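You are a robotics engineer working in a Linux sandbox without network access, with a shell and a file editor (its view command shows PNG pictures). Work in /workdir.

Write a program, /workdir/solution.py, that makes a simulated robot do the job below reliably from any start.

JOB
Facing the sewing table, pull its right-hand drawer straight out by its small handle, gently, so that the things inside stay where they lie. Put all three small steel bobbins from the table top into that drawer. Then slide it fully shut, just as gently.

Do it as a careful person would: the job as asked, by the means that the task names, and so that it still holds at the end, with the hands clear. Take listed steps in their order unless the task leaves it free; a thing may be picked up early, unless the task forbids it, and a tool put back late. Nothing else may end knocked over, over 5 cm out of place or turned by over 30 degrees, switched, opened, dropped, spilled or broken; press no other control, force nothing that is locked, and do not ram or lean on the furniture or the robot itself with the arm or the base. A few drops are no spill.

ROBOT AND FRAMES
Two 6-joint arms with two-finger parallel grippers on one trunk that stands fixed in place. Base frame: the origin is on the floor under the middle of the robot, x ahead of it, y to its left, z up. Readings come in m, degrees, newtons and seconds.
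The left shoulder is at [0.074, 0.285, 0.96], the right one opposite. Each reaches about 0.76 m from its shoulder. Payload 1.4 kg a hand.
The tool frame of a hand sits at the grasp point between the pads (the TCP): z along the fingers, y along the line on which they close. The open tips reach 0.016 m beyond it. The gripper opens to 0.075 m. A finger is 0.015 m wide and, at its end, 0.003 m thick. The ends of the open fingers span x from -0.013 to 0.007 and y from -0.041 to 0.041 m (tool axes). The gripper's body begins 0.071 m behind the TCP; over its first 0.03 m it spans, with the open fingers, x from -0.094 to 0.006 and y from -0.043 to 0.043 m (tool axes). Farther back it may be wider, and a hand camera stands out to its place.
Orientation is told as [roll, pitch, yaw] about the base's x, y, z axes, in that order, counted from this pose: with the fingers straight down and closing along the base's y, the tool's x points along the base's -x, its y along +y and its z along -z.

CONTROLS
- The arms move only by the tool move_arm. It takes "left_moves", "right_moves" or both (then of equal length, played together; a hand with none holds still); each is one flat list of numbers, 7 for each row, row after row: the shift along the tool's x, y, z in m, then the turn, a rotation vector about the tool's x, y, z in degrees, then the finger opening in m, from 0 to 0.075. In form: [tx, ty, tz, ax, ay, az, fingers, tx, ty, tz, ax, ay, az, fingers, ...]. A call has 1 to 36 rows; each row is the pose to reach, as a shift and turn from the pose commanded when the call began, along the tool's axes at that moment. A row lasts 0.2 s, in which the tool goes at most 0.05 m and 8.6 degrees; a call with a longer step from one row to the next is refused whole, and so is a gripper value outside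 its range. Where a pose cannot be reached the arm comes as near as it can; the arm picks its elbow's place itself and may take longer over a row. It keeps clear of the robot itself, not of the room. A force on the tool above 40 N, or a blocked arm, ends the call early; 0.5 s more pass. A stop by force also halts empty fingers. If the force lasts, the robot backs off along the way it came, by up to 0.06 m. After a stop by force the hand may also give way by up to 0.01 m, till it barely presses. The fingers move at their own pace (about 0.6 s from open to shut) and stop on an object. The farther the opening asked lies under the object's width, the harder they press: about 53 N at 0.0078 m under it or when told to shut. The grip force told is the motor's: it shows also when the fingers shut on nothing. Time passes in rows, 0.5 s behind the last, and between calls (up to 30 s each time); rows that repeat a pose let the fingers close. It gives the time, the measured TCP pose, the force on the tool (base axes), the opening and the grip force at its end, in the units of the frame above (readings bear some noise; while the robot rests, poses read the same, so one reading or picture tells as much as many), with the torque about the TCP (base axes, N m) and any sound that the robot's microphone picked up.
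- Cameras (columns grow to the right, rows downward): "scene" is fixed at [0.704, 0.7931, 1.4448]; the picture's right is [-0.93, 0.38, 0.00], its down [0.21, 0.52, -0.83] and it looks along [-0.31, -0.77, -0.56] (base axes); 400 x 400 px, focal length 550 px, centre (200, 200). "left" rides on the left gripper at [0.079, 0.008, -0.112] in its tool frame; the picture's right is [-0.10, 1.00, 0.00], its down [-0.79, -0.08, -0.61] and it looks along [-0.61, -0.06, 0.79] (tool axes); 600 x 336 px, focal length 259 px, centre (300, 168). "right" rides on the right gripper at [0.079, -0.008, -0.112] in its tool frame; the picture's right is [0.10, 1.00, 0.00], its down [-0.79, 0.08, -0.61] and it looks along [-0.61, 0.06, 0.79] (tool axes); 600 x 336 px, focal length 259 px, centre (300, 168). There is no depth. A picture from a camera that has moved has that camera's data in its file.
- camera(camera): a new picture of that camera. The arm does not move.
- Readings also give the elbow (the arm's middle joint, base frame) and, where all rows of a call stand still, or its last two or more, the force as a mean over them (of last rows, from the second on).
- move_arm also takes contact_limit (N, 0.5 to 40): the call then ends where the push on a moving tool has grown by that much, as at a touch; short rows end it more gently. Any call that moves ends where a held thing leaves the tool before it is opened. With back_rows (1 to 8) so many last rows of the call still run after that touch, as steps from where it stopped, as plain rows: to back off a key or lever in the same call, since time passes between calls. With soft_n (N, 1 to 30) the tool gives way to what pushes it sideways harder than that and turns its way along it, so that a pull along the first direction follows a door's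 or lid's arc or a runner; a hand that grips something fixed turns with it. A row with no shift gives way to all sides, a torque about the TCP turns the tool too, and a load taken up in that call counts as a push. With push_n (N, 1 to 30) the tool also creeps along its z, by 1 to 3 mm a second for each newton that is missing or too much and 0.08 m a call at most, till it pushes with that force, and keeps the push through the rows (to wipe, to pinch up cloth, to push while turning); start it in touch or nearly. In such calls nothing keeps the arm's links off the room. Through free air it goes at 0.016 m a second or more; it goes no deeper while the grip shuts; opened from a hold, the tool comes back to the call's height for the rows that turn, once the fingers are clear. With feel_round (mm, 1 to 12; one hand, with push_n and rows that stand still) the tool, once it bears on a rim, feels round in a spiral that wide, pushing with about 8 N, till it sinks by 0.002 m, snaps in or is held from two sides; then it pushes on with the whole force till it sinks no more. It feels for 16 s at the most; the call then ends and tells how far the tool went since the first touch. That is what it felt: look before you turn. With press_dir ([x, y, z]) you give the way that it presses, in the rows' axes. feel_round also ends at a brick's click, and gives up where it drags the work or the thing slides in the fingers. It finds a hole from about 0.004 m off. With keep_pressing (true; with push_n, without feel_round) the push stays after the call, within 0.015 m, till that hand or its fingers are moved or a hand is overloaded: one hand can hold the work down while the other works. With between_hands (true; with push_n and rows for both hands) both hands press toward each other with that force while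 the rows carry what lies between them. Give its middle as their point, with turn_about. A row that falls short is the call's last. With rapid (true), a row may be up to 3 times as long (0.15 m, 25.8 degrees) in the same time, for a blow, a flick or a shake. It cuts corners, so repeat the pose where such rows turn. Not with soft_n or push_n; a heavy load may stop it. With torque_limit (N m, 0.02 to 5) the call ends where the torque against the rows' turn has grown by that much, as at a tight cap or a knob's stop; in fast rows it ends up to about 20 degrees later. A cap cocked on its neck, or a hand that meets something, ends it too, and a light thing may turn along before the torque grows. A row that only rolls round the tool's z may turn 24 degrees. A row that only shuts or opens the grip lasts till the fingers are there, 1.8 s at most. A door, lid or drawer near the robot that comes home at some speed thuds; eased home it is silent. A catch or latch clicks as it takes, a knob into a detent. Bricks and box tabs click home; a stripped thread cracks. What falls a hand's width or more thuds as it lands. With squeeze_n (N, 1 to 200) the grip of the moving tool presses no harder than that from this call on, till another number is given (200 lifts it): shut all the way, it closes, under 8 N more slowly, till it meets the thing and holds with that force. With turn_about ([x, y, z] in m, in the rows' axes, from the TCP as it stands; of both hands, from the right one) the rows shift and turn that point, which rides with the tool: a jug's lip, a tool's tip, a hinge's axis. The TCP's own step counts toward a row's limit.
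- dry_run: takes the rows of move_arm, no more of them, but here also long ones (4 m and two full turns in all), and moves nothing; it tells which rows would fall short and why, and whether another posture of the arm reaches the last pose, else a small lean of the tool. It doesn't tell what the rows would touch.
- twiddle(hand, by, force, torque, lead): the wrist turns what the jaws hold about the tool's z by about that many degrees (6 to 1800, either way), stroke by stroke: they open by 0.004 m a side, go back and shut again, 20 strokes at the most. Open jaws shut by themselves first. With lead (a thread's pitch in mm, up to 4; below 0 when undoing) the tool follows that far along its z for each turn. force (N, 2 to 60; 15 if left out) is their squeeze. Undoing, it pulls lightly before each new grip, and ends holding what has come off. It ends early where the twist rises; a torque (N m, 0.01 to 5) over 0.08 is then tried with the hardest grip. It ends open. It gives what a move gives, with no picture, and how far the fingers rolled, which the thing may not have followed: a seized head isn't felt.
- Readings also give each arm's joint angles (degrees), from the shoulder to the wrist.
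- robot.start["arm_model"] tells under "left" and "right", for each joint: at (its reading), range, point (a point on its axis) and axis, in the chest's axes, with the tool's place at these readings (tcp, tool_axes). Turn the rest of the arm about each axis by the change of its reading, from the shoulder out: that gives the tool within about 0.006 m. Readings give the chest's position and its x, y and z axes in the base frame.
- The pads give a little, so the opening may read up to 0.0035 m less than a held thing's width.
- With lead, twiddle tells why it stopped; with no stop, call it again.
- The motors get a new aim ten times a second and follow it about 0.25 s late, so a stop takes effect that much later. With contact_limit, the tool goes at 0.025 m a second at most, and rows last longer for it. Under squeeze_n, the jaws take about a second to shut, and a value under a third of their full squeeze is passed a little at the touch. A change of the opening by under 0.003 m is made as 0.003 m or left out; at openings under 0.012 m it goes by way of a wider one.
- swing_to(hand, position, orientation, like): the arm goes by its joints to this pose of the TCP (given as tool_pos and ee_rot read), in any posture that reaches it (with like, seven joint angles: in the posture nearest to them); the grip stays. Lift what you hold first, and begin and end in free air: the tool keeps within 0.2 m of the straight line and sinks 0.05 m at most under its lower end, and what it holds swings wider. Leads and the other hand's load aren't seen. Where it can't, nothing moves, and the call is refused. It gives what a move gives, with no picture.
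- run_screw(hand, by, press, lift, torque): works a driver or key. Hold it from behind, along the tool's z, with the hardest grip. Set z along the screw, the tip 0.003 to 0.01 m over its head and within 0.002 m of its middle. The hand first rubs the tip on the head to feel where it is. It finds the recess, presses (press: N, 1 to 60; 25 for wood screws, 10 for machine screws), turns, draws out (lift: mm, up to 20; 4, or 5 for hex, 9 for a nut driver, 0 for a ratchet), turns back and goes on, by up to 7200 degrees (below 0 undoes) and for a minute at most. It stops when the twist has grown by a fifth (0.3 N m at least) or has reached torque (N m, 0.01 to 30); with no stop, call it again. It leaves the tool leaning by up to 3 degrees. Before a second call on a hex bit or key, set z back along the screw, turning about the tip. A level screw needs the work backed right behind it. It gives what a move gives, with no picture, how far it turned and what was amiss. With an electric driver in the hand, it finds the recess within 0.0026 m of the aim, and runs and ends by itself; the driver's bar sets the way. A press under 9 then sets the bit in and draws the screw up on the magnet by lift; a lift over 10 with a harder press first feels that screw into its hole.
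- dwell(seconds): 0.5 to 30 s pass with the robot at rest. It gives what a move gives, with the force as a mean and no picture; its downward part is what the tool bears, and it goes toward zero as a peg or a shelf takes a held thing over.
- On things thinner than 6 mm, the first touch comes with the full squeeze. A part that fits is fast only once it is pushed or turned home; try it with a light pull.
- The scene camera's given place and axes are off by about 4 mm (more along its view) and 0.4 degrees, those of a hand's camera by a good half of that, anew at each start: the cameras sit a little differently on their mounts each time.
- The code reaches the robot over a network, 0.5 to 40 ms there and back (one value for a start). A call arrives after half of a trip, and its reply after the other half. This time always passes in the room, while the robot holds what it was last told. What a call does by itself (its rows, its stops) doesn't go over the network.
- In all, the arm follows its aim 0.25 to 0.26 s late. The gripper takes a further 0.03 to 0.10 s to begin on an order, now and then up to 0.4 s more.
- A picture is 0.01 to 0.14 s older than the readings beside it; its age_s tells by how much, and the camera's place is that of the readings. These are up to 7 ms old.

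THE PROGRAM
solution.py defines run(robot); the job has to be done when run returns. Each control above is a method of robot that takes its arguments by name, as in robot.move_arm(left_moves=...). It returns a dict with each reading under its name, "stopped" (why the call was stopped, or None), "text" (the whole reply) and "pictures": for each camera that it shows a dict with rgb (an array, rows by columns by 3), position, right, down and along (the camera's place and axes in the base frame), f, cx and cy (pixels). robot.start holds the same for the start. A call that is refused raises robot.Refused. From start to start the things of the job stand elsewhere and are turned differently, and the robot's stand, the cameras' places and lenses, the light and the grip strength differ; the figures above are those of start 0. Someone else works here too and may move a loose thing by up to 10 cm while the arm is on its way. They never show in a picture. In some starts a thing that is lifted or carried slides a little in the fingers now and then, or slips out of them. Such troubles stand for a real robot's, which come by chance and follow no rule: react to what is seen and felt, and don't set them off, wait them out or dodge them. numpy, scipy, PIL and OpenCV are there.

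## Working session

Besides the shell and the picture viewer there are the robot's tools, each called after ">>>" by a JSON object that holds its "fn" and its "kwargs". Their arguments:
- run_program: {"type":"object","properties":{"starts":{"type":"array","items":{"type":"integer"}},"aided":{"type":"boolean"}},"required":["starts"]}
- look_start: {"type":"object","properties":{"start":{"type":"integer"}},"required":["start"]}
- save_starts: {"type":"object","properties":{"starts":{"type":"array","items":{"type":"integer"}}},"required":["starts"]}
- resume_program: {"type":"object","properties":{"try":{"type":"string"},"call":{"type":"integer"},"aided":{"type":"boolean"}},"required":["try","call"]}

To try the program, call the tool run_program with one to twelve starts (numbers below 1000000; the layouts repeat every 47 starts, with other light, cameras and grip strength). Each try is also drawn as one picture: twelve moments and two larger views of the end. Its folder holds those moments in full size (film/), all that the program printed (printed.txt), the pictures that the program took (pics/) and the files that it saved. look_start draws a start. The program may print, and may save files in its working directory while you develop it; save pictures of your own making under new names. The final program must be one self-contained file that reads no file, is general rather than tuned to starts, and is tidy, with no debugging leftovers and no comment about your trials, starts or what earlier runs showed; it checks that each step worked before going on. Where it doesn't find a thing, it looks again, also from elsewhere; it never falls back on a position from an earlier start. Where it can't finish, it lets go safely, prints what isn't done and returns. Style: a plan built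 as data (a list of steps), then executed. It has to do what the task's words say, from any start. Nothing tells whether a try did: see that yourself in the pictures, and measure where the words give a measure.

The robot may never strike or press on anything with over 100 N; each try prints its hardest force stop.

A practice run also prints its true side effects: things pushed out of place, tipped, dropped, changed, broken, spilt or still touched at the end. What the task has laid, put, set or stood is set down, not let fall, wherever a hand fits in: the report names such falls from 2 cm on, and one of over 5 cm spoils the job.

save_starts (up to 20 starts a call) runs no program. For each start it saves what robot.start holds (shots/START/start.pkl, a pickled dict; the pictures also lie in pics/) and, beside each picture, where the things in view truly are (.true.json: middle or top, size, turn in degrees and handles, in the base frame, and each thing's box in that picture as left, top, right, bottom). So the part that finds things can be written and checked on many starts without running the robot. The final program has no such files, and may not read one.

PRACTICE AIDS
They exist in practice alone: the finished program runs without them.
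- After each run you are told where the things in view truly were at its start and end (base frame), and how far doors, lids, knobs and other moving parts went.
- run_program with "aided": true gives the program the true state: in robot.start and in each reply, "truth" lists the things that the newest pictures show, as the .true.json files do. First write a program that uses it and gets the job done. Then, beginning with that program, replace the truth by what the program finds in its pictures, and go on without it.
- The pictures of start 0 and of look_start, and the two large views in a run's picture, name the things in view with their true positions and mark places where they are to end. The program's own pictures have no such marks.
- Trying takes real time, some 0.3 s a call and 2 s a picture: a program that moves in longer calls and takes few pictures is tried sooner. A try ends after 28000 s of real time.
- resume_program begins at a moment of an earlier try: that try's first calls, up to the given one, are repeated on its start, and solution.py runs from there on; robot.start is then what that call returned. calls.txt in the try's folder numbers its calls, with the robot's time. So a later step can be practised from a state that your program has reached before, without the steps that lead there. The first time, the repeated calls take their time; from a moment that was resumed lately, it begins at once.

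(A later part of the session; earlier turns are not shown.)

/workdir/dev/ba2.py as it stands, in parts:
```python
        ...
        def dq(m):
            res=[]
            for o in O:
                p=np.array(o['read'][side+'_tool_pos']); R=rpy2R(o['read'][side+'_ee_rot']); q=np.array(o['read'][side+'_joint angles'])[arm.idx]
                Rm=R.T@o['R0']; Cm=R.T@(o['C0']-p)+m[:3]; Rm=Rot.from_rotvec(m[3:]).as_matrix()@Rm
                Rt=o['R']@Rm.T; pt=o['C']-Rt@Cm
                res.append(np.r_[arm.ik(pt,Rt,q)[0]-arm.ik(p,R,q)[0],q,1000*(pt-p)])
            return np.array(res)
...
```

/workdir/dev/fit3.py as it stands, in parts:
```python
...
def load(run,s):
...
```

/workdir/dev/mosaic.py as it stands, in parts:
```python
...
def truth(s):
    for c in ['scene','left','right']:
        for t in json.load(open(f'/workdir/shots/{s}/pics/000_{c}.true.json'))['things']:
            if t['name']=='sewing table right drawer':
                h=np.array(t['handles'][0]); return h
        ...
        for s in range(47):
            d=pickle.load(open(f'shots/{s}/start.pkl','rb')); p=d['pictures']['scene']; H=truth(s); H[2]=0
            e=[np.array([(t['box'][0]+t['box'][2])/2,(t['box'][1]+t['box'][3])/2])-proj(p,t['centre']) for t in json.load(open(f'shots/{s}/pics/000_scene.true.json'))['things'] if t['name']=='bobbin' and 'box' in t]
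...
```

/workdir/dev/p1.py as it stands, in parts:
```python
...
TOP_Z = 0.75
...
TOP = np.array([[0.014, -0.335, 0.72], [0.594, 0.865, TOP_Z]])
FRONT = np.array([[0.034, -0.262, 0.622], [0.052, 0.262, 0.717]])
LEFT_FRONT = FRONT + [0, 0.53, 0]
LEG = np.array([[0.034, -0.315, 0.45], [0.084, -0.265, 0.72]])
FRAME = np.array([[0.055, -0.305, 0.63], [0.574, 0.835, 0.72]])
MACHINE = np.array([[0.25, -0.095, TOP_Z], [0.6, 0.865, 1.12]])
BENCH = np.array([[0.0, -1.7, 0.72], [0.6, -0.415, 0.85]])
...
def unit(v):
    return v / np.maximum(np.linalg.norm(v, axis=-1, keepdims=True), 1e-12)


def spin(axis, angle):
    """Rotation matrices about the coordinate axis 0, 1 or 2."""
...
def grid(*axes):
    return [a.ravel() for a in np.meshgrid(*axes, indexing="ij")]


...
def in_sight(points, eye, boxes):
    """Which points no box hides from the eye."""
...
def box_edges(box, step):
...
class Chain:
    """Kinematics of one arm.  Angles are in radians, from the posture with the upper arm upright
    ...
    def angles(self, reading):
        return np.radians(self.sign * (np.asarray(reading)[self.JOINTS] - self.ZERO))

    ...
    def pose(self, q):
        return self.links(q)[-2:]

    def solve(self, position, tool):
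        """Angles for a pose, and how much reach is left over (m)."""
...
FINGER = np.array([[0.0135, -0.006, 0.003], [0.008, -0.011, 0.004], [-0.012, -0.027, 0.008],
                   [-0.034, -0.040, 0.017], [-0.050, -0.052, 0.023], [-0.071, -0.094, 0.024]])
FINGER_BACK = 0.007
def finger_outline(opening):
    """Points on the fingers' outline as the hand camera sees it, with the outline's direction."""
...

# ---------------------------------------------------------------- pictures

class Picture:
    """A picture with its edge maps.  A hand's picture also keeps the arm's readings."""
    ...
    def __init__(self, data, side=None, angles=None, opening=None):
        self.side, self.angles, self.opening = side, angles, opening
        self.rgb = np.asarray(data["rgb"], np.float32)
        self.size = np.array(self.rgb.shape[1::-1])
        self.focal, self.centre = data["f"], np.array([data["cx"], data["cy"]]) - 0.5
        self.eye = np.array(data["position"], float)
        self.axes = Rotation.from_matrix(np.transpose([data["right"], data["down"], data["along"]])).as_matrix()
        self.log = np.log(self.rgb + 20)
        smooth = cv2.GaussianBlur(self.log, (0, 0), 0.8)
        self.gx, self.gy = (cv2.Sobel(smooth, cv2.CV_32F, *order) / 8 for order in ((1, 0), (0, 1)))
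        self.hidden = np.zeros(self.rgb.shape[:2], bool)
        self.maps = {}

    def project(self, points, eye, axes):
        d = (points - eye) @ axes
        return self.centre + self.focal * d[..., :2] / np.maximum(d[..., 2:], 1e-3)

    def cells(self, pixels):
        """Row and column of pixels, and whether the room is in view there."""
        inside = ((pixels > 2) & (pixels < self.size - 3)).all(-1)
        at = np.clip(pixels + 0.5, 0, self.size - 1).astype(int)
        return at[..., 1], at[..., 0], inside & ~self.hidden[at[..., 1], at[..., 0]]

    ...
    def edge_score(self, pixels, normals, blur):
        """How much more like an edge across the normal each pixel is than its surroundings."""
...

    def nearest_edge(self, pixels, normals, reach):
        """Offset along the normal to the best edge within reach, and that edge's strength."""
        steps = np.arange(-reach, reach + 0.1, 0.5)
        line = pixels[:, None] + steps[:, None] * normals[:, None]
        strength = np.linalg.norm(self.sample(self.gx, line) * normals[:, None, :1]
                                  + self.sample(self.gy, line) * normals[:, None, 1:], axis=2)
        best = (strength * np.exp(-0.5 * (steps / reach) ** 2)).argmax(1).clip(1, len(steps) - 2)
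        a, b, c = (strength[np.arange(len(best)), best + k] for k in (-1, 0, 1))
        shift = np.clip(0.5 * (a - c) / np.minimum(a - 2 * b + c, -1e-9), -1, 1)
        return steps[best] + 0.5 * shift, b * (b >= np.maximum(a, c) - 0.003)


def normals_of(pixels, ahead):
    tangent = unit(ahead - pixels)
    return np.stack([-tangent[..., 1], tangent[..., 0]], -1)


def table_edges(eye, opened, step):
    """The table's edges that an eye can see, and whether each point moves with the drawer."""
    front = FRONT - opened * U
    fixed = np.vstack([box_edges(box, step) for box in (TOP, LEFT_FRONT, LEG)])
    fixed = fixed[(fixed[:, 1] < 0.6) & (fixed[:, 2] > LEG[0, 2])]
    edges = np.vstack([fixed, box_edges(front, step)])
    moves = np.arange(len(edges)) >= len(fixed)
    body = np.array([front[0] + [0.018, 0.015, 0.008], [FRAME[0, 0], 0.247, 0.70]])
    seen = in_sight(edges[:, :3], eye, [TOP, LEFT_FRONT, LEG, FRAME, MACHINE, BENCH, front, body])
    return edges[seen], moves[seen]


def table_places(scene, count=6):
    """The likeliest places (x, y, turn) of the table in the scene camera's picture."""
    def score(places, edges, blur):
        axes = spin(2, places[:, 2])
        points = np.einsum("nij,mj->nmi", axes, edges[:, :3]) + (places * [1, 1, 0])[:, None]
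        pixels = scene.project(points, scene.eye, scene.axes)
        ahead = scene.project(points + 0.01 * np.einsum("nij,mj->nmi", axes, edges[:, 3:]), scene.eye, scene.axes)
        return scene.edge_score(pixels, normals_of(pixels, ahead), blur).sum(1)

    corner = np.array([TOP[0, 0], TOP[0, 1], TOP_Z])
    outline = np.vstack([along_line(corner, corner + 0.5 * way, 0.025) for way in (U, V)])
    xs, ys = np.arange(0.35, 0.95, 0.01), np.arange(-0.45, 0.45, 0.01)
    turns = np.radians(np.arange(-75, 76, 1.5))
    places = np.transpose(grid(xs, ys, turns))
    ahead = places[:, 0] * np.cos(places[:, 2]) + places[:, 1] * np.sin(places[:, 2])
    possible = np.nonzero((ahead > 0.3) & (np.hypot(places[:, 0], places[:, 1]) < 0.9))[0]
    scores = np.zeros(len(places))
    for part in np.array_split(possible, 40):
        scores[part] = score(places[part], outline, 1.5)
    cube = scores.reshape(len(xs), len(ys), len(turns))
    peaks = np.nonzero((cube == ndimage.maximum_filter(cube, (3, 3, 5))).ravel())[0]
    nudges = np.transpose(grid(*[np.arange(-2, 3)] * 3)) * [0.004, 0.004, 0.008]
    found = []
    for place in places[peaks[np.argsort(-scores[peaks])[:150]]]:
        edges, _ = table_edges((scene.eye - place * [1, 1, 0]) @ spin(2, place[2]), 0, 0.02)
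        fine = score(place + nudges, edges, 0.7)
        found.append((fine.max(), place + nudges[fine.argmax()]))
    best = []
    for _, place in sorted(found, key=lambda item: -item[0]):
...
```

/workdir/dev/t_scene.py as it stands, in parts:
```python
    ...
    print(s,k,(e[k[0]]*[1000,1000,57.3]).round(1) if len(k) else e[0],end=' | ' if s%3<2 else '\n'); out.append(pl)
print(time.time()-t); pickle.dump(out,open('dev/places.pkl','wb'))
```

```bash
cd /workdir; cat > dev/p2.py <<'E'

# ---------------------------------------------------------------- the estimate

class Estimate:
    """An extended Kalman filter over the table's place, the drawer's opening, one bobbin's place
    and, for each arm, its steady joint errors, its joints' play and its camera's mounting."""

    BIAS = np.radians([1.5, 1.5, 2.2, 2.5, 2.2, 2.8])
    PLAY = np.radians([0.25, 0.25, 0.25, 0.35, 0.35, 0.45])
    MOUNT = [0.002, 0.002, 0.003, 0.004, 0.004, 0.004]

    def __init__(self, start, chains):
        self.chains, self.mounts, self.last = chains, {}, {}
        spread = {"table": [1, 1, 1], "drawer": [0.002], "bobbin": [1, 1]}
        for side in chains:
            spread.update({(side, "bias"): self.BIAS, (side, "play"): self.PLAY, (side, "mount"): self.MOUNT})
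        ends = np.cumsum([len(s) for s in spread.values()])
        self.at = {name: np.arange(end - len(s), end) for (name, s), end in zip(spread.items(), ends)}
        self.mean = np.zeros(ends[-1])
        self.cov = np.diag(np.concatenate(list(spread.values())) ** 2)
        self.random = np.random.default_rng(0)
        for side, chain in chains.items():
            q = self.last[side] = chain.angles(start[side + "_joint angles"])
            tcp, tool = np.array(start[side + "_tool_pos"]), chain.pose(q)[1]
            picture = Picture(start["pictures"][side])
            self.mounts[side] = (picture.eye - tcp) @ tool, tool.T @ picture.axes
            # The joint errors turn the hand far more than they shift its tips.
            shift = np.zeros((3, len(self.mean)))
            shift[:, self.at[side, "bias"]] = (chain.pose(q + 1e-4 * np.eye(6))[0] - chain.pose(q)[0]).T / 1e-4
            self.cov = np.linalg.inv(np.linalg.inv(self.cov) + shift.T @ shift / 0.007 ** 2)

    def __getitem__(self, name):
        return self.mean[self.at[name]]

    def reset(self, name, value, spread):
        at = self.at[name]
        self.mean[at], self.cov[at], self.cov[:, at] = value, 0, 0
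        self.cov[at, at] = np.square(spread)

    def arm_moved(self, side, q):
        """The play in the joints is forgotten as they turn."""
        keep = 0.9 * np.exp(-np.linalg.norm(q - self.last[side]) / 0.4)
        at, self.last[side] = self.at[side, "play"], q
        self.mean[at] *= keep
        self.cov[at] *= keep
        self.cov[:, at] *= keep
        self.cov[at, at] += (1 - keep ** 2) * self.PLAY ** 2

    def joint_error(self, side, x=None):
        x = self.mean if x is None else x
        return x[self.at[side, "bias"]] + x[self.at[side, "play"]]

    def table(self, x=None):
        """The table frame's origin and axes in the base frame."""
        place = (self.mean if x is None else x)[self.at["table"]]
        return place * [1, 1, 0], spin(2, place[2])

    def tool(self, side, q, x=None):
        """The true TCP and tool axes in the table frame at these motor angles."""
        origin, axes = self.table(x)
        tcp, tool = self.chains[side].pose(q + self.joint_error(side, x))
        return (tcp - origin) @ axes, axes.T @ tool

    def mount(self, side, x=None):
        """The camera's place and axes in the tool frame."""
        error = (self.mean if x is None else x)[self.at[side, "mount"]]
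        place, axes = self.mounts[side]
        return place + error[:3], Rotation.from_rotvec(error[3:]).as_matrix() @ axes

    def camera(self, picture, x=None):
        tcp, tool = self.tool(picture.side, picture.angles, x)
        place, axes = self.mount(picture.side, x)
        return tcp + tool @ place, tool @ axes

    def slopes(self, predict, x):
        """Pixels for the state x, and how they change with it."""
        pixels = predict(x)
        return pixels, np.stack([(predict(x + step) - pixels) / 1e-6 for step in 1e-6 * np.eye(len(x))], -1)

    def fit_edges(self, picture, predict, edges, noise):
        """Lays a model's edges on the picture.  predict(x, points) gives the pixels of the edge
        points.  Returns the new mean and covariance and, for each point, whether it lies on an edge."""
        points, ahead = edges[:, :3], edges[:, :3] + 0.002 * edges[:, 3:]
        pixels, slopes = self.slopes(lambda x: predict(x, points), self.mean)
        normals = normals_of(pixels, predict(self.mean, ahead))

        root = np.linalg.cholesky(self.cov + 1e-14 * np.eye(len(self.mean)))
        moves = slopes @ root
        _, size, ways = np.linalg.svd(np.einsum("nk,nkj->nj", normals, moves), full_matrices=False)
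        size, ways = size[:7] / np.sqrt(len(points)), ways[:7]
        moves = moves @ ways.T
        crowd = np.zeros((1, len(size)))
        for blur, step in ((4, np.inf), (4, 6), (3, 4), (2, 2.5), (2, 1.5), (1, 1), (1, 0.5)):
            count = 2500 if step > 3 else 800
            parents = crowd[self.random.integers(len(crowd), size=count)]
            steps = self.random.normal(size=parents.shape) * np.minimum(1.2 if step > 6 else 0.6, step / size)
            crowd = np.vstack([crowd, parents + steps])
            tried = pixels + np.einsum("nkj,cj->cnk", moves, crowd)
            score = picture.edge_score(tried, normals, blur).mean(1) - 0.002 * (crowd ** 2).sum(1)
            crowd = crowd[np.argsort(-score)[:max(8, int(12 * min(step, 5)))]]
        x = self.mean + root @ ways.T @ crowd[0]

        for reach in (4, 3, 2.5, 2):
            pixels, slopes = self.slopes(lambda x: predict(x, points), x)
            offset, strength = picture.nearest_edge(pixels, normals, reach)
            weight = picture.cells(pixels)[2] * np.clip(strength / 0.04 - 0.3, 0, 1) / noise ** 2
            rows = np.einsum("nk,nkj->nj", normals, slopes) @ root
            prior, change = np.linalg.solve(root, x - self.mean), np.zeros(len(x))
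            for _ in range(5):
                trust = weight / (1 + ((offset - rows @ change) / (0.35 * reach)) ** 2)
                information = rows.T @ (rows * trust[:, None]) + np.eye(len(x))
                change = np.linalg.solve(information, rows.T @ (trust * offset) - prior)
            x = x + root @ change
        found = (np.abs(offset - rows @ change) < 1.0) & (strength > 0.02) & (weight > 0)
        return x, root @ np.linalg.solve(information, root.T), found

    def hide_hand(self, picture):
        """Marks the part of a picture that the hand itself covers."""
        mask = np.zeros(picture.hidden.shape, np.uint8)
        half = picture.opening / 2
        parts = [[(x, y, z) for x in (-0.06, 0.016) for y in (-0.06, 0.06) for z in (-0.068, -0.1)]]
        for side in (-1, 1):
            for pair in zip(FINGER, FINGER[1:]):
                parts.append([(x, side * y, z) for z, edge, thick in pair
                              for x, y in ((edge, half), (FINGER_BACK, half), (FINGER_BACK, half + thick))])
        for part in parts:
            pixels = picture.project(np.array(part), *self.mount(picture.side))
            cv2.fillConvexPoly(mask, cv2.convexHull(np.round(pixels).astype(np.int32)), 1)
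        picture.hidden = cv2.dilate(mask, np.ones((9, 9), np.uint8)) > 0

    def see_fingers(self, picture):
        """Learns from the fingers' outline how the camera sits on the hand."""
        def predict(x, points):
            return picture.project(points, *self.mount(picture.side, x))

        bare = copy.copy(picture)
        bare.hidden = np.zeros_like(picture.hidden)
        mean, cov, found = self.fit_edges(bare, predict, finger_outline(picture.opening), 2.5)
        if found.mean() > 0.6:
            self.mean, self.cov = mean, cov
        return found.mean()

    def see_table(self, picture):
        """Learns from the table's edges.  Returns the number of edge points found and missed."""
        self.arm_moved(picture.side, picture.angles)
        self.hide_hand(picture)
        eye, axes = self.camera(picture)
        opened = self["drawer"][0]
        edges, moves = table_edges(eye, opened, 0.004)
        pixels = picture.project(edges[:, :3], eye, axes)
        length = np.linalg.norm(picture.project(edges[:, :3] + 0.004 * edges[:, 3:], eye, axes) - pixels, axis=1)
        keep = picture.cells(pixels)[2] & ((edges[:, :3] - eye) @ axes[:, 2] > 0.03)
        keep &= np.diff(np.cumsum(length * keep) // 5, prepend=0) > 0
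        if keep.sum() < 25:
            return 0, 0

        def predict(x, points):
            slid = (x[self.at["drawer"]] - opened) * moves[keep, None] * U
            return picture.project(points - slid, *self.camera(picture, x))

        mean, cov, found = self.fit_edges(picture, predict, edges[keep], 2.0)
        if found.mean() > 0.45:
            self.mean, self.cov = mean, cov
        return int(found.sum()), int((~found).sum())

E
cat > dev/t_est.py <<'E'
import sys,time,pickle; sys.path.insert(0,'dev')
exec(open('dev/p1.py').read()+open('dev/p2.py').read())
from mosaic import truth
np.set_printoptions(precision=1,suppress=True,linewidth=150)
PL=pickle.load(open('dev/places.pkl','rb')); M={'left':[],'right':[]}
for s in range(47):
    d=pickle.load(open(f'shots/{s}/start.pkl','rb')); t=time.time(); H=truth(s)
    ch={k:Chain(d,k) for k in ('left','right')}; e0=Estimate(d,ch)
    pics=[Picture(d['pictures'][k],k,ch[k].angles(d[k+'_joint angles']),0.075) for k in ch]
    ff=[e0.see_fingers(p) for p in pics]
    for k in M: M[k].append(e0[k,'mount'])
    res=[]
    for pl in [np.array([H[0]+0.008,H[1]-0.012,-0.775])]+list(PL[s][:3]):
        e=copy.deepcopy(e0); e.reset('table',pl,[0.015,0.015,0.02]); r=[e.see_table(p) for p in pics]
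        err=(e['table']-[H[0],H[1],-np.pi/4])*[1000,1000,57.3]
        res.append(f'{r[0]}{r[1]}'.replace(' ','')+(f'{err}' if np.abs(err).max()<30 else 'X'))
    if s%2==0 or s==35: print(s,np.round(np.array(ff)*10),' '.join(res))
print(time.time()-t)
for k in M: print(k,np.mean(M[k],0)*1000,np.std(M[k],0)*1000)
E
python3 dev/t_est.py
```

```text
0 [8. 8.] (95,39)(132,62)[ 1.6 -1.8  0.1] (84,48)(119,65)[-3.1  6.   0.1] (69,177)(114,235)X (75,159)(105,216)X
2 [9. 8.] (125,36)(85,33)[ 5.4 -4.2 -0.1] (131,40)(87,31)[ 0.2 -1.6  0. ] (134,248)(105,254)X (119,95)(92,121)[-21.  -27.2  -1.9]
4 [6. 8.] (81,56)(78,42)[  4.5 -10.6   0.1] (76,65)(76,43)[ 6.2 -8.6  0.3] (86,134)(96,137)X (95,202)(121,285)X
6 [8. 8.] (94,40)(72,21)[ 2.7 -0.5 -0.7] (104,33)(70,22)[ 3.   0.3 -1. ] (92,135)(28,120)X (102,143)(10,63)X
8 [7. 8.] (119,30)(73,42)[-0.1 -1.3  0.2] (122,33)(70,51)[-1.  -2.8 -0. ] (117,94)(79,122)X (80,149)(78,236)X
10 [8. 7.] (108,67)(69,43)[-7.7 -3.   0.9] (117,67)(69,43)[-13.1  -4.    0.4] (111,133)(72,161)X (124,119)(57,166)X
12 [5. 9.] (129,52)(0,0)[-2.8 -8.4  0.5] (92,131)(49,87)X (142,83)(53,78)X (113,48)(33,80)X
14 [9. 9.] (119,62)(163,85)[ 9.2 -4.9  1.4] (118,71)(134,78)[  8.5 -11.6   1.1] (101,112)(102,142)X (114,139)(82,107)X
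16 [9. 8.] (157,44)(20,17)[-3.7 -5.5 -0.3] (156,51)(20,16)[-3.4 -4.6 -0.5] (142,60)(50,128)X (117,74)(47,126)X
18 [9. 8.] (141,37)(88,29)[ 1.4 -1.4  0.3] (148,31)(80,36)[ 1.8 -0.7  0.3] (112,85)(102,160)X (97,54)(96,89)X
20 [7. 9.] (109,54)(114,53)[-1.3 -7.4 -0.3] (115,53)(144,64)[ -0.7 -11.8  -0.9] (109,118)(94,159)X (100,266)(107,242)X
22 [8. 8.] (122,43)(88,63)[ 0.8 -5.   0.6] (27,57)(28,57)X (20,101)(30,79)X (73,79)(41,78)X
24 [8. 7.] (104,65)(75,37)[-1.2  3.5  0.3] (111,68)(77,36)[-2.6  2.  -0. ] (127,81)(70,39)[-14.6  15.9   0.8] (89,132)(124,102)X
26 [8. 4.] (112,47)(149,77)[-4.1 -1.5  0.5] (73,72)(90,124)X (101,90)(104,103)X (72,99)(102,127)X
28 [8. 8.] (117,51)(136,75)[ 4.9 -8.1  0.1] (115,81)(106,136)X (102,82)(110,126)[-17.5 -21.9  -0.9] (98,74)(79,129)X
30 [8. 8.] (137,49)(76,143)[-4.2 -1.1  0.2] (138,60)(82,143)[-6.1 -2.  -0.4] (130,115)(66,108)X (112,114)(126,124)X
32 [9. 8.] (140,31)(85,30)[ 5.5 -5.4  0.1] (113,107)(74,102)[-21.3 -23.   -0.7] (139,36)(89,24)[ 1.6 -0.7  0.3] (125,142)(77,105)X
34 [6. 7.] (152,31)(63,28)[ 2.9 -3.8  0.3] (161,34)(64,28)[-0.5 -2.3  0.1] (145,87)(70,58)X (114,94)(60,40)[-11.8  -9.2   0.3]
35 [8. 6.] (122,51)(78,43)[ 3.8 -5.6  0.8] (56,84)(42,127)X (43,85)(86,130)X (68,68)(85,91)X
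36 [7. 6.] (133,64)(103,33)[-3.8  0.6  0.7] (146,55)(120,81)[-4.2 -3.5 -0.1] (89,137)(135,87)X (126,108)(105,119)X
38 [8. 7.] (115,61)(137,90)[-2.  -6.7 -0.2] (130,63)(146,86)[-4.6 -8.  -0.7] (93,96)(87,112)X (108,93)(94,139)X
40 [6. 8.] (131,60)(100,47)[ 1.3 -1.4  0.2] (130,69)(120,75)[ 0.1 -4.4 -0.3] (118,76)(79,162)X (85,217)(114,281)X
42 [8. 8.] (105,53)(97,104)[-2.4  1.5  0.1] (47,76)(77,152)X (103,109)(65,177)X (108,51)(91,99)[-0.8  4.7  0.3]
44 [6. 8.] (118,44)(91,36)[ 3.  -1.4  0.2] (125,49)(106,48)[ 1.5 -3.  -0.3] (105,97)(90,171)X (69,144)(91,267)X
46 [8. 8.] (101,117)(57,46)[-4.  -9.1  0.2] (62,171)(39,246)X (110,115)(68,22)[-10.5  -0.2  -0.3] (82,128)(5,60)X
1.8734049797058105
left [ 0.6 -0.   1.2  0.1  0.7  0. ] [1.6 1.1 1.3 0.5 0.6 0.5]
right [ 0.2 -0.1  1.5  0.1  0.6 -0. ] [1.4 1.1 1.4 0.5 0.6 0.6]
```

```bash
cd /workdir; cat > dev/chroma.py <<'E'
import pickle,numpy as np,cv2
rows=[]
for s in [0,8,12,30,35,46]:
    d=pickle.load(open(f'shots/{s}/start.pkl','rb')); row=[]
    for c in ['scene','left','right']:
        L=np.log(cv2.GaussianBlur(d['pictures'][c]['rgb'].astype(np.float32),(0,0),0.7)+4); ch=L[...,0]-L[...,2]
        im=cv2.applyColorMap((ch/2.0*255).clip(0,255).astype(np.uint8),cv2.COLORMAP_TURBO)
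        im=cv2.resize(im,None,fx=230/im.shape[0],fy=230/im.shape[0],interpolation=cv2.INTER_AREA); row.append(im)
        if c=='scene': row.append(cv2.resize(d['pictures'][c]['rgb'][:,:,::-1],(230,230)))
    rows.append(np.hstack(row))
cv2.imwrite('dev/a.jpg',np.vstack(rows))
E
python3 dev/chroma.py
```

```text
(no output)
```

View /workdir/dev/a.jpg

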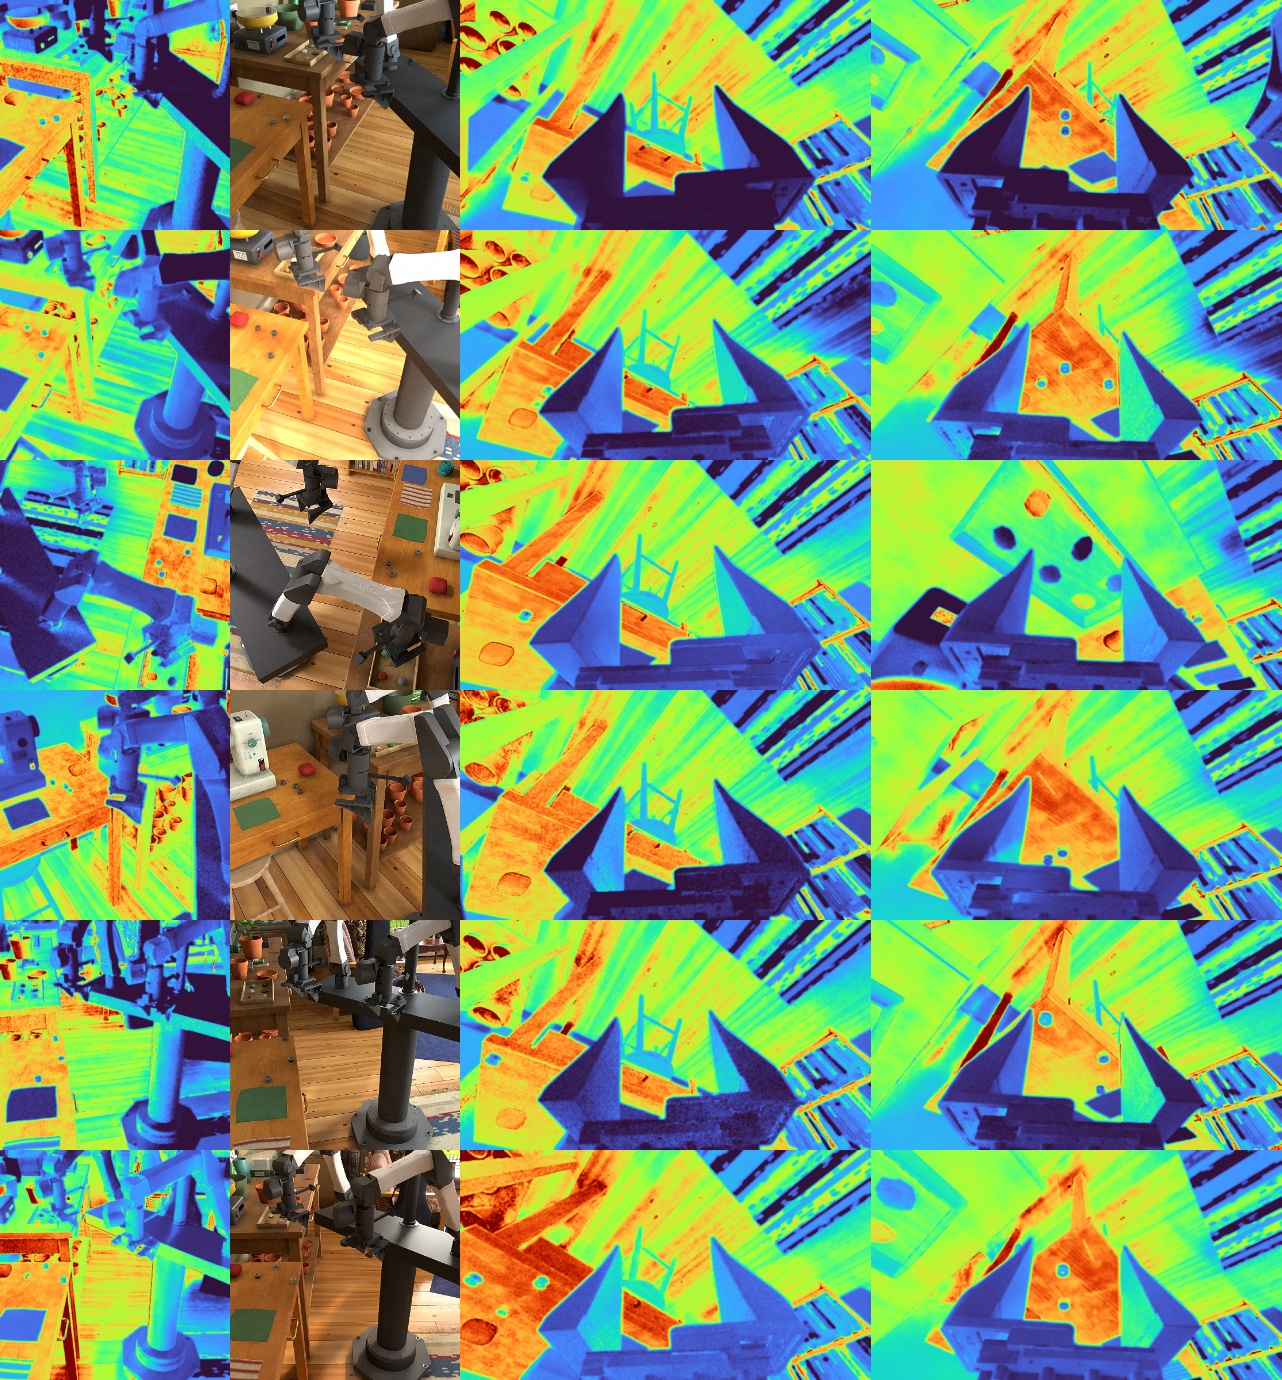

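```bash
cd /workdir; python3 - <<'E'
s=open('dev/p1.py').read()
i=s.index('def table_edges(')
s=s[:i]+'''def table_edges(eye, opened, step):
    """The table's edges that an eye can see: point, direction, whether it moves with the drawer,
    and on which side the table lies where the edge is part of its outline (else 0)."""
    front = FRONT - opened * U
    fixed = np.vstack([box_edges(box, step) for box in (TOP, LEFT_FRONT, LEG)])
    fixed = fixed[(fixed[:, 1] < 0.6) & (fixed[:, 2] > LEG[0, 2])]
    edges = np.vstack([fixed, box_edges(front, step)])
    moves = np.arange(len(edges)) >= len(fixed)
    body = np.array([front[0] + [0.018, 0.015, 0.008], [FRAME[0, 0], 0.247, 0.70]])
    wood = [TOP, LEFT_FRONT, LEG, FRAME, front, body]
    seen = in_sight(edges[:, :3], eye, wood + [MACHINE, BENCH])
    edges, moves = edges[seen], moves[seen]
    ray = unit(edges[:, :3] - eye)
    aside = 0.012 * unit(np.cross(ray, edges[:, 3:]))
    side = sum(way * ~in_sight(eye + 3 * (ray + way * aside), eye, wood) for way in (-1, 1))
    return np.column_stack([edges, side]), moves


def find_table(views):
    """The place (x, y, turn) at which the table's shape covers the warmest colour in the views,
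    each a picture with its camera's place and axes in the base frame."""
    inside = np.vstack([np.transpose(grid([0.04, 0.1, 0.16, 0.22], [-0.315, -0.25, -0.17, -0.09], [TOP_Z])),
                        np.transpose(grid([0.03], np.arange(-0.3, 0.35, 0.05), [0.70, TOP_Z])),
                        np.transpose(grid([0.38, 0.44, 0.5], [-0.31, -0.24], [TOP_Z]))])
    outside = np.vstack([np.transpose(grid(np.arange(0.0, 0.5, 0.04), [-0.365, -0.40], [TOP_Z])),
                         np.transpose(grid([-0.02, -0.06], np.arange(-0.24, 0.35, 0.05), [0.6]))])
    places = np.transpose(grid(np.arange(0.3, 0.9, 0.015), np.arange(-0.5, 0.5, 0.015),
                               np.radians(np.arange(-75, 76, 2.5))))
    ahead = places[:, 0] * np.cos(places[:, 2]) + places[:, 1] * np.sin(places[:, 2])
    places = places[(ahead > 0.3) & (np.hypot(places[:, 0], places[:, 1]) < 0.9)]

    def cover(part, points):
        points = points @ spin(2, -part[:, 2]) + (part * [1, 1, 0])[:, None]
        total = 0
        for picture, eye, axes in views:
            row, column, seen = picture.cells(picture.project(points, eye, axes))
            total += (seen * (picture.woodiness()[row, column] - 0.4)).mean(1)
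        return total

    scores = np.concatenate([cover(part, inside) - cover(part, outside) for part in np.array_split(places, 30)])
    best = []
    for place in places[np.argsort(-scores)[:2000]]:
        if all(np.abs((place - other) / [0.035, 0.035, 0.1]).max() > 1 for other in best):
            best.append(place)
    return best[:5]

'''
s=s.replace('''    def nearest_edge(''','''    def woodiness(self):
        """0 to 1: the table's wood is the warmest colour in view."""
        if "wood" not in self.maps:
            warmth = cv2.GaussianBlur(self.warmth, (0, 0), 1.5)
            low, high = np.percentile(warmth[~self.hidden & (warmth > 0.6 * np.percentile(warmth, 90))], [40, 85])
            self.maps["wood"] = np.clip((warmth - low) / (high - low), 0, 1)
        return self.maps["wood"]

    def warmer(self, pixels, normals, blur):
        """-1 to 1: whether the colour gets warmer along the normal."""
        if ("step", blur) not in self.maps:
            warmth = cv2.GaussianBlur(self.warmth, (0, 0), blur)
            self.maps["step", blur] = np.dstack(np.gradient(warmth)[::-1]) * 2.5 * blur
        row, column, seen = self.cells(pixels)
        return np.tanh((self.maps["step", blur][row, column] * normals).sum(-1) / 0.3) * seen

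    def nearest_edge(''')
s=s.replace('''        self.log = np.log(self.rgb + 20)
        smooth = cv2.GaussianBlur(self.log, (0, 0), 0.8)
''','''        red, _, blue = np.moveaxis(np.log(cv2.GaussianBlur(self.rgb, (0, 0), 0.6) + 4), -1, 0)
        self.warmth = red - blue
        smooth = cv2.GaussianBlur(np.log(self.rgb + 20), (0, 0), 0.8)
''')
open('dev/p1.py','w').write(s)
s=open('dev/p2.py').read()
s=s.replace("edges[:, :3] + 0.002 * edges[:, 3:]","edges[:, :3] + 0.002 * edges[:, 3:6]").replace("0.004 * edges[:, 3:]","0.004 * edges[:, 3:6]")
s=s.replace('''        normals = normals_of(pixels, predict(self.mean, ahead))
''','''        normals = normals_of(pixels, predict(self.mean, ahead))
        inward = normals * edges[:, 6:]
''')
s=s.replace("score = picture.edge_score(tried, normals, blur).mean(1) - 0.002 * (crowd ** 2).sum(1)","score = picture.edge_score(tried, normals, blur) + 0.5 * picture.warmer(tried, inward, blur)\n            score = score.mean(1) - 0.003 * (crowd ** 2).sum(1)")
s=s.replace("        return x, root @","        found &= picture.warmer(pixels, inward, 1) >= 0.2 * np.abs(edges[:, 6])\n        return x, root @")
s=s.replace("        if found.mean() > 0.45:","        found = found[edges[keep, 6] != 0]\n        if found.sum() > max(10, 0.45 * len(found)):")
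s=s.replace("finger_outline(picture.opening), 2.5)","np.pad(finger_outline(picture.opening), ((0, 0), (0, 1))), 2.5)")
open('dev/p2.py','w').write(s)
E
cat > dev/t_est.py <<'E'
import sys,time,pickle; sys.path.insert(0,'dev')
exec(open('dev/p1.py').read()+open('dev/p2.py').read())
from mosaic import truth
np.set_printoptions(precision=0,suppress=True,linewidth=150)
for s in range(47):
    d=pickle.load(open(f'shots/{s}/start.pkl','rb')); t=time.time(); H=truth(s)
    ch={k:Chain(d,k) for k in ('left','right')}; e0=Estimate(d,ch)
    pics=[Picture(d['pictures'][k],k,ch[k].angles(d[k+'_joint angles']),0.075) for k in ch]
    for p in pics: e0.see_fingers(p); e0.hide_hand(p)
    PL=find_table([(p,p.eye,p.axes) for p in pics+[Picture(d['pictures']['scene'])]])
    res=[]
    for pl in PL[:3]:
        e=copy.deepcopy(e0); e.reset('table',pl,[0.02,0.02,0.04]); r=[e.see_table(p) for p in pics]
        err=(e['table']-[H[0],H[1],-np.pi/4])*[1000,1000,57.3]
        res.append(f'{r[0]}{r[1]}'.replace(' ','')+(f'{err}'.replace('.','') if np.abs(err).max()<30 else 'X'))
    print(s,(PL[0]-[H[0],H[1],-np.pi/4])*[1000,1000,57.3],' '.join(res))
print(time.time()-t)
E
python3 dev/t_est.py
```

```text
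0 [-40.  14.   5.] (46,56)(16,43)[-2 22  3] (57,37)(36,85)[-9 17 -0] (49,34)(15,29)[ 7 26  3]
1 [-36.  23.   3.] (55,26)(11,20)[-14  17   2] (76,58)(8,23)[-19  12  -1] (74,49)(12,22)[ -4 -20  -3]
2 [-40.   3.   5.] (53,42)(22,17)[-2  7  1] (24,73)(19,59)X (49,46)(20,89)[ -3 -16  -3]
3 [-40.  -1.   5.] (61,60)(13,28)[3 7 3] (42,63)(8,56)[-25 -16  15] (55,43)(13,27)[19 29  6]
4 [-16. -81. -13.] (32,63)(24,115)X (56,40)(19,33)[-18 -19  -3] (39,49)(9,27)X
5 [-85. -57.  10.] (37,57)(25,59)X (57,45)(23,16)[-1  4  3] (16,84)(6,63)X
6 [-85. -42.  13.] (25,68)(34,99)X (24,56)(23,93)X (41,43)(22,19)[ 2 -2 -1]
7 [ 5. -1.  0.] (35,61)(60,98)[ 5 -1  0] (36,56)(27,64)[-25  -1   8] (30,72)(16,94)X
8 [ 20. -16.  -3.] (46,49)(24,72)[ -3 -12  -2] (51,45)(23,80)[ -6 -17  -2] (57,52)(20,18)[-6  3  1]
9 [-160. -166.    0.] (24,44)(22,31)X (25,50)(24,76)X (44,41)(0,0)[-11 -18  -3]
10 [-25. -61.   5.] (59,45)(20,21)[-6 -9  1] (63,43)(25,16)[-12  -2   1] (60,49)(22,18)[-16   3   2]
11 [ 9. -1. -5.] (63,54)(21,23)[ -0 -17  -2] (51,38)(23,16)[ -8 -10  -0] (56,50)(22,102)X
12 [-10.  -1.   0.] (53,60)(15,12)[-7 -1  0] (48,42)(14,20)[-27 -17   0] (43,66)(29,50)[-25  -1   8]
13 [24. 14. -3.] (53,33)(16,20)[ 5 -7  0] (17,68)(11,41)X (63,25)(19,19)[-6  4  1]
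14 [-20.  19.   3.] (55,51)(90,61)[ 0 14  3] (52,62)(87,78)[1 9 1] (32,72)(66,22)X
15 [-25.  25.   0.] (71,38)(55,91)[-7  6  1] (68,31)(47,105)[-7 -4 -1] (57,43)(40,73)[-2 18  4]
16 [5. 3. 0.] (53,40)(16,20)[-4 -5 -1] (33,51)(11,67)X (43,38)(18,47)X
17 [-6. -1.  5.] (43,22)(18,24)[7 2 4] (29,38)(15,24)[24 -1 -3] (29,52)(11,23)X
18 [20.  3.  0.] (57,51)(20,20)[3 1 0] (71,47)(23,16)[-2 -5 -0] (27,56)(11,113)X
19 [-61.  -6.  10.] (48,56)(24,13)[-16  21   3] (57,47)(20,19)[ 3 -5 -1] (41,48)(29,12)[-12  29   4]
20 [-55. -61.   3.] (45,66)(39,74)X (47,60)(55,96)X (42,71)(24,147)X
21 [-25.  14.   5.] (42,58)(41,49)[-30  16   3] (31,62)(10,67)X (41,53)(42,81)X
22 [-10. -57.   3.] (26,74)(34,96)X (35,63)(36,86)[-10 -12   0] (25,78)(28,93)X
23 [-25.   3.   5.] (45,45)(13,27)[-8 23  3] (45,43)(10,29)[ 6 12  1] (26,65)(26,72)X
24 [-55. -16.   0.] (45,67)(20,57)X (53,51)(13,28)[ 0 15  2] (65,98)(6,64)X
25 [5. 3. 0.] (54,63)(0,44)[-3  2  1] (55,58)(2,42)[-3 11  3] (32,73)(0,0)X
26 [-10. -20.   5.] (55,40)(78,62)[-2  0  2] (69,37)(84,69)[-7  0  0] (35,58)(27,68)X
27 [ 5. -1. -3.] (74,37)(47,91)[ 2 -7 -2] (67,46)(31,90)[-2  1  1] (44,42)(48,98)[-17 -28  -3]
28 [-20. -26.   0.] (46,51)(70,70)[-1 -8 -1] (36,51)(34,62)X (42,44)(61,95)X
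29 [-40.  -1.   5.] (41,61)(19,62)X (49,43)(21,82)[-3 -7 -2] (46,62)(16,69)[-25  29  -3]
30 [-25.   3.   5.] (56,56)(26,53)[-5 11  2] (53,68)(20,98)X (59,58)(39,126)[-10 -17  -3]
31 [ 5. 10. -3.] (34,54)(30,119)[ 5 10 -3] (36,56)(23,72)X (24,50)(27,123)[ 20  25 -10]
32 [-40.   3.   8.] (29,60)(14,26)X (39,55)(15,28)[ 5  3 -3] (19,70)(13,61)X
33 [-10.   3.   0.] (58,59)(30,12)[-5 -3  0] (54,52)(30,8)[-7  1  2] (65,59)(27,56)[-16 -20  -2]
34 [-55. -72.   3.] (39,47)(42,61)X (52,59)(29,17)[-2 -5  0] (36,55)(93,130)X
35 [-70. -46.   0.] (44,43)(61,56)X (40,47)(18,23)[ 1 -8  2] (71,37)(22,18)[ 3 11  2]
36 [-25. -12.   0.] (57,58)(35,69)[-13  -8  -1] (40,67)(30,63)X (36,69)(20,101)X
37 [-160. -151.    5.] (34,46)(8,46)X (30,53)(13,70)X (28,48)(7,115)X
38 [-80.   4.   8.] (45,76)(33,63)X (49,70)(34,117)X (49,56)(43,105)[-1 -9 -2]
39 [-31.   9.   3.] (65,23)(0,0)[-8  9  1] (63,35)(0,0)[-11   3  -1] (23,70)(4,20)X
40 [-55. -31.   3.] (42,50)(36,88)[-21 -14   1] (49,50)(39,90)[ -6 -20  -3] (47,64)(29,89)[-10  29  -8]
41 [-1.  4. -3.] (60,41)(55,77)[ -2 -10  -1] (50,23)(46,90)X (51,51)(31,69)[3 3 3]
42 [ 5. -1.  3.] (44,53)(18,46)[ 1 10  2] (48,47)(25,115)[-6 -9 -2] (49,39)(9,51)[8 3 3]
43 [-190. -136.    0.] (25,58)(33,82)X (73,52)(0,0)[-8  5  1] (77,32)(0,0)[-4 -8 -1]
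44 [-16.  24.  -3.] (58,52)(45,36)[ 1 -2 -0] (59,46)(30,9)[1 4 1] (52,44)(28,18)[ 5  0 -0]
45 [-10.  14.  -3.] (55,50)(18,22)[-8 -2 -0] (43,50)(23,29)[ 4 17  4] (54,62)(17,30)[-18 -15  -1]
46 [-100.  -42.   10.] (28,65)(34,188)X (29,89)(24,50)X (32,61)(49,101)X
4.821949481964111
```

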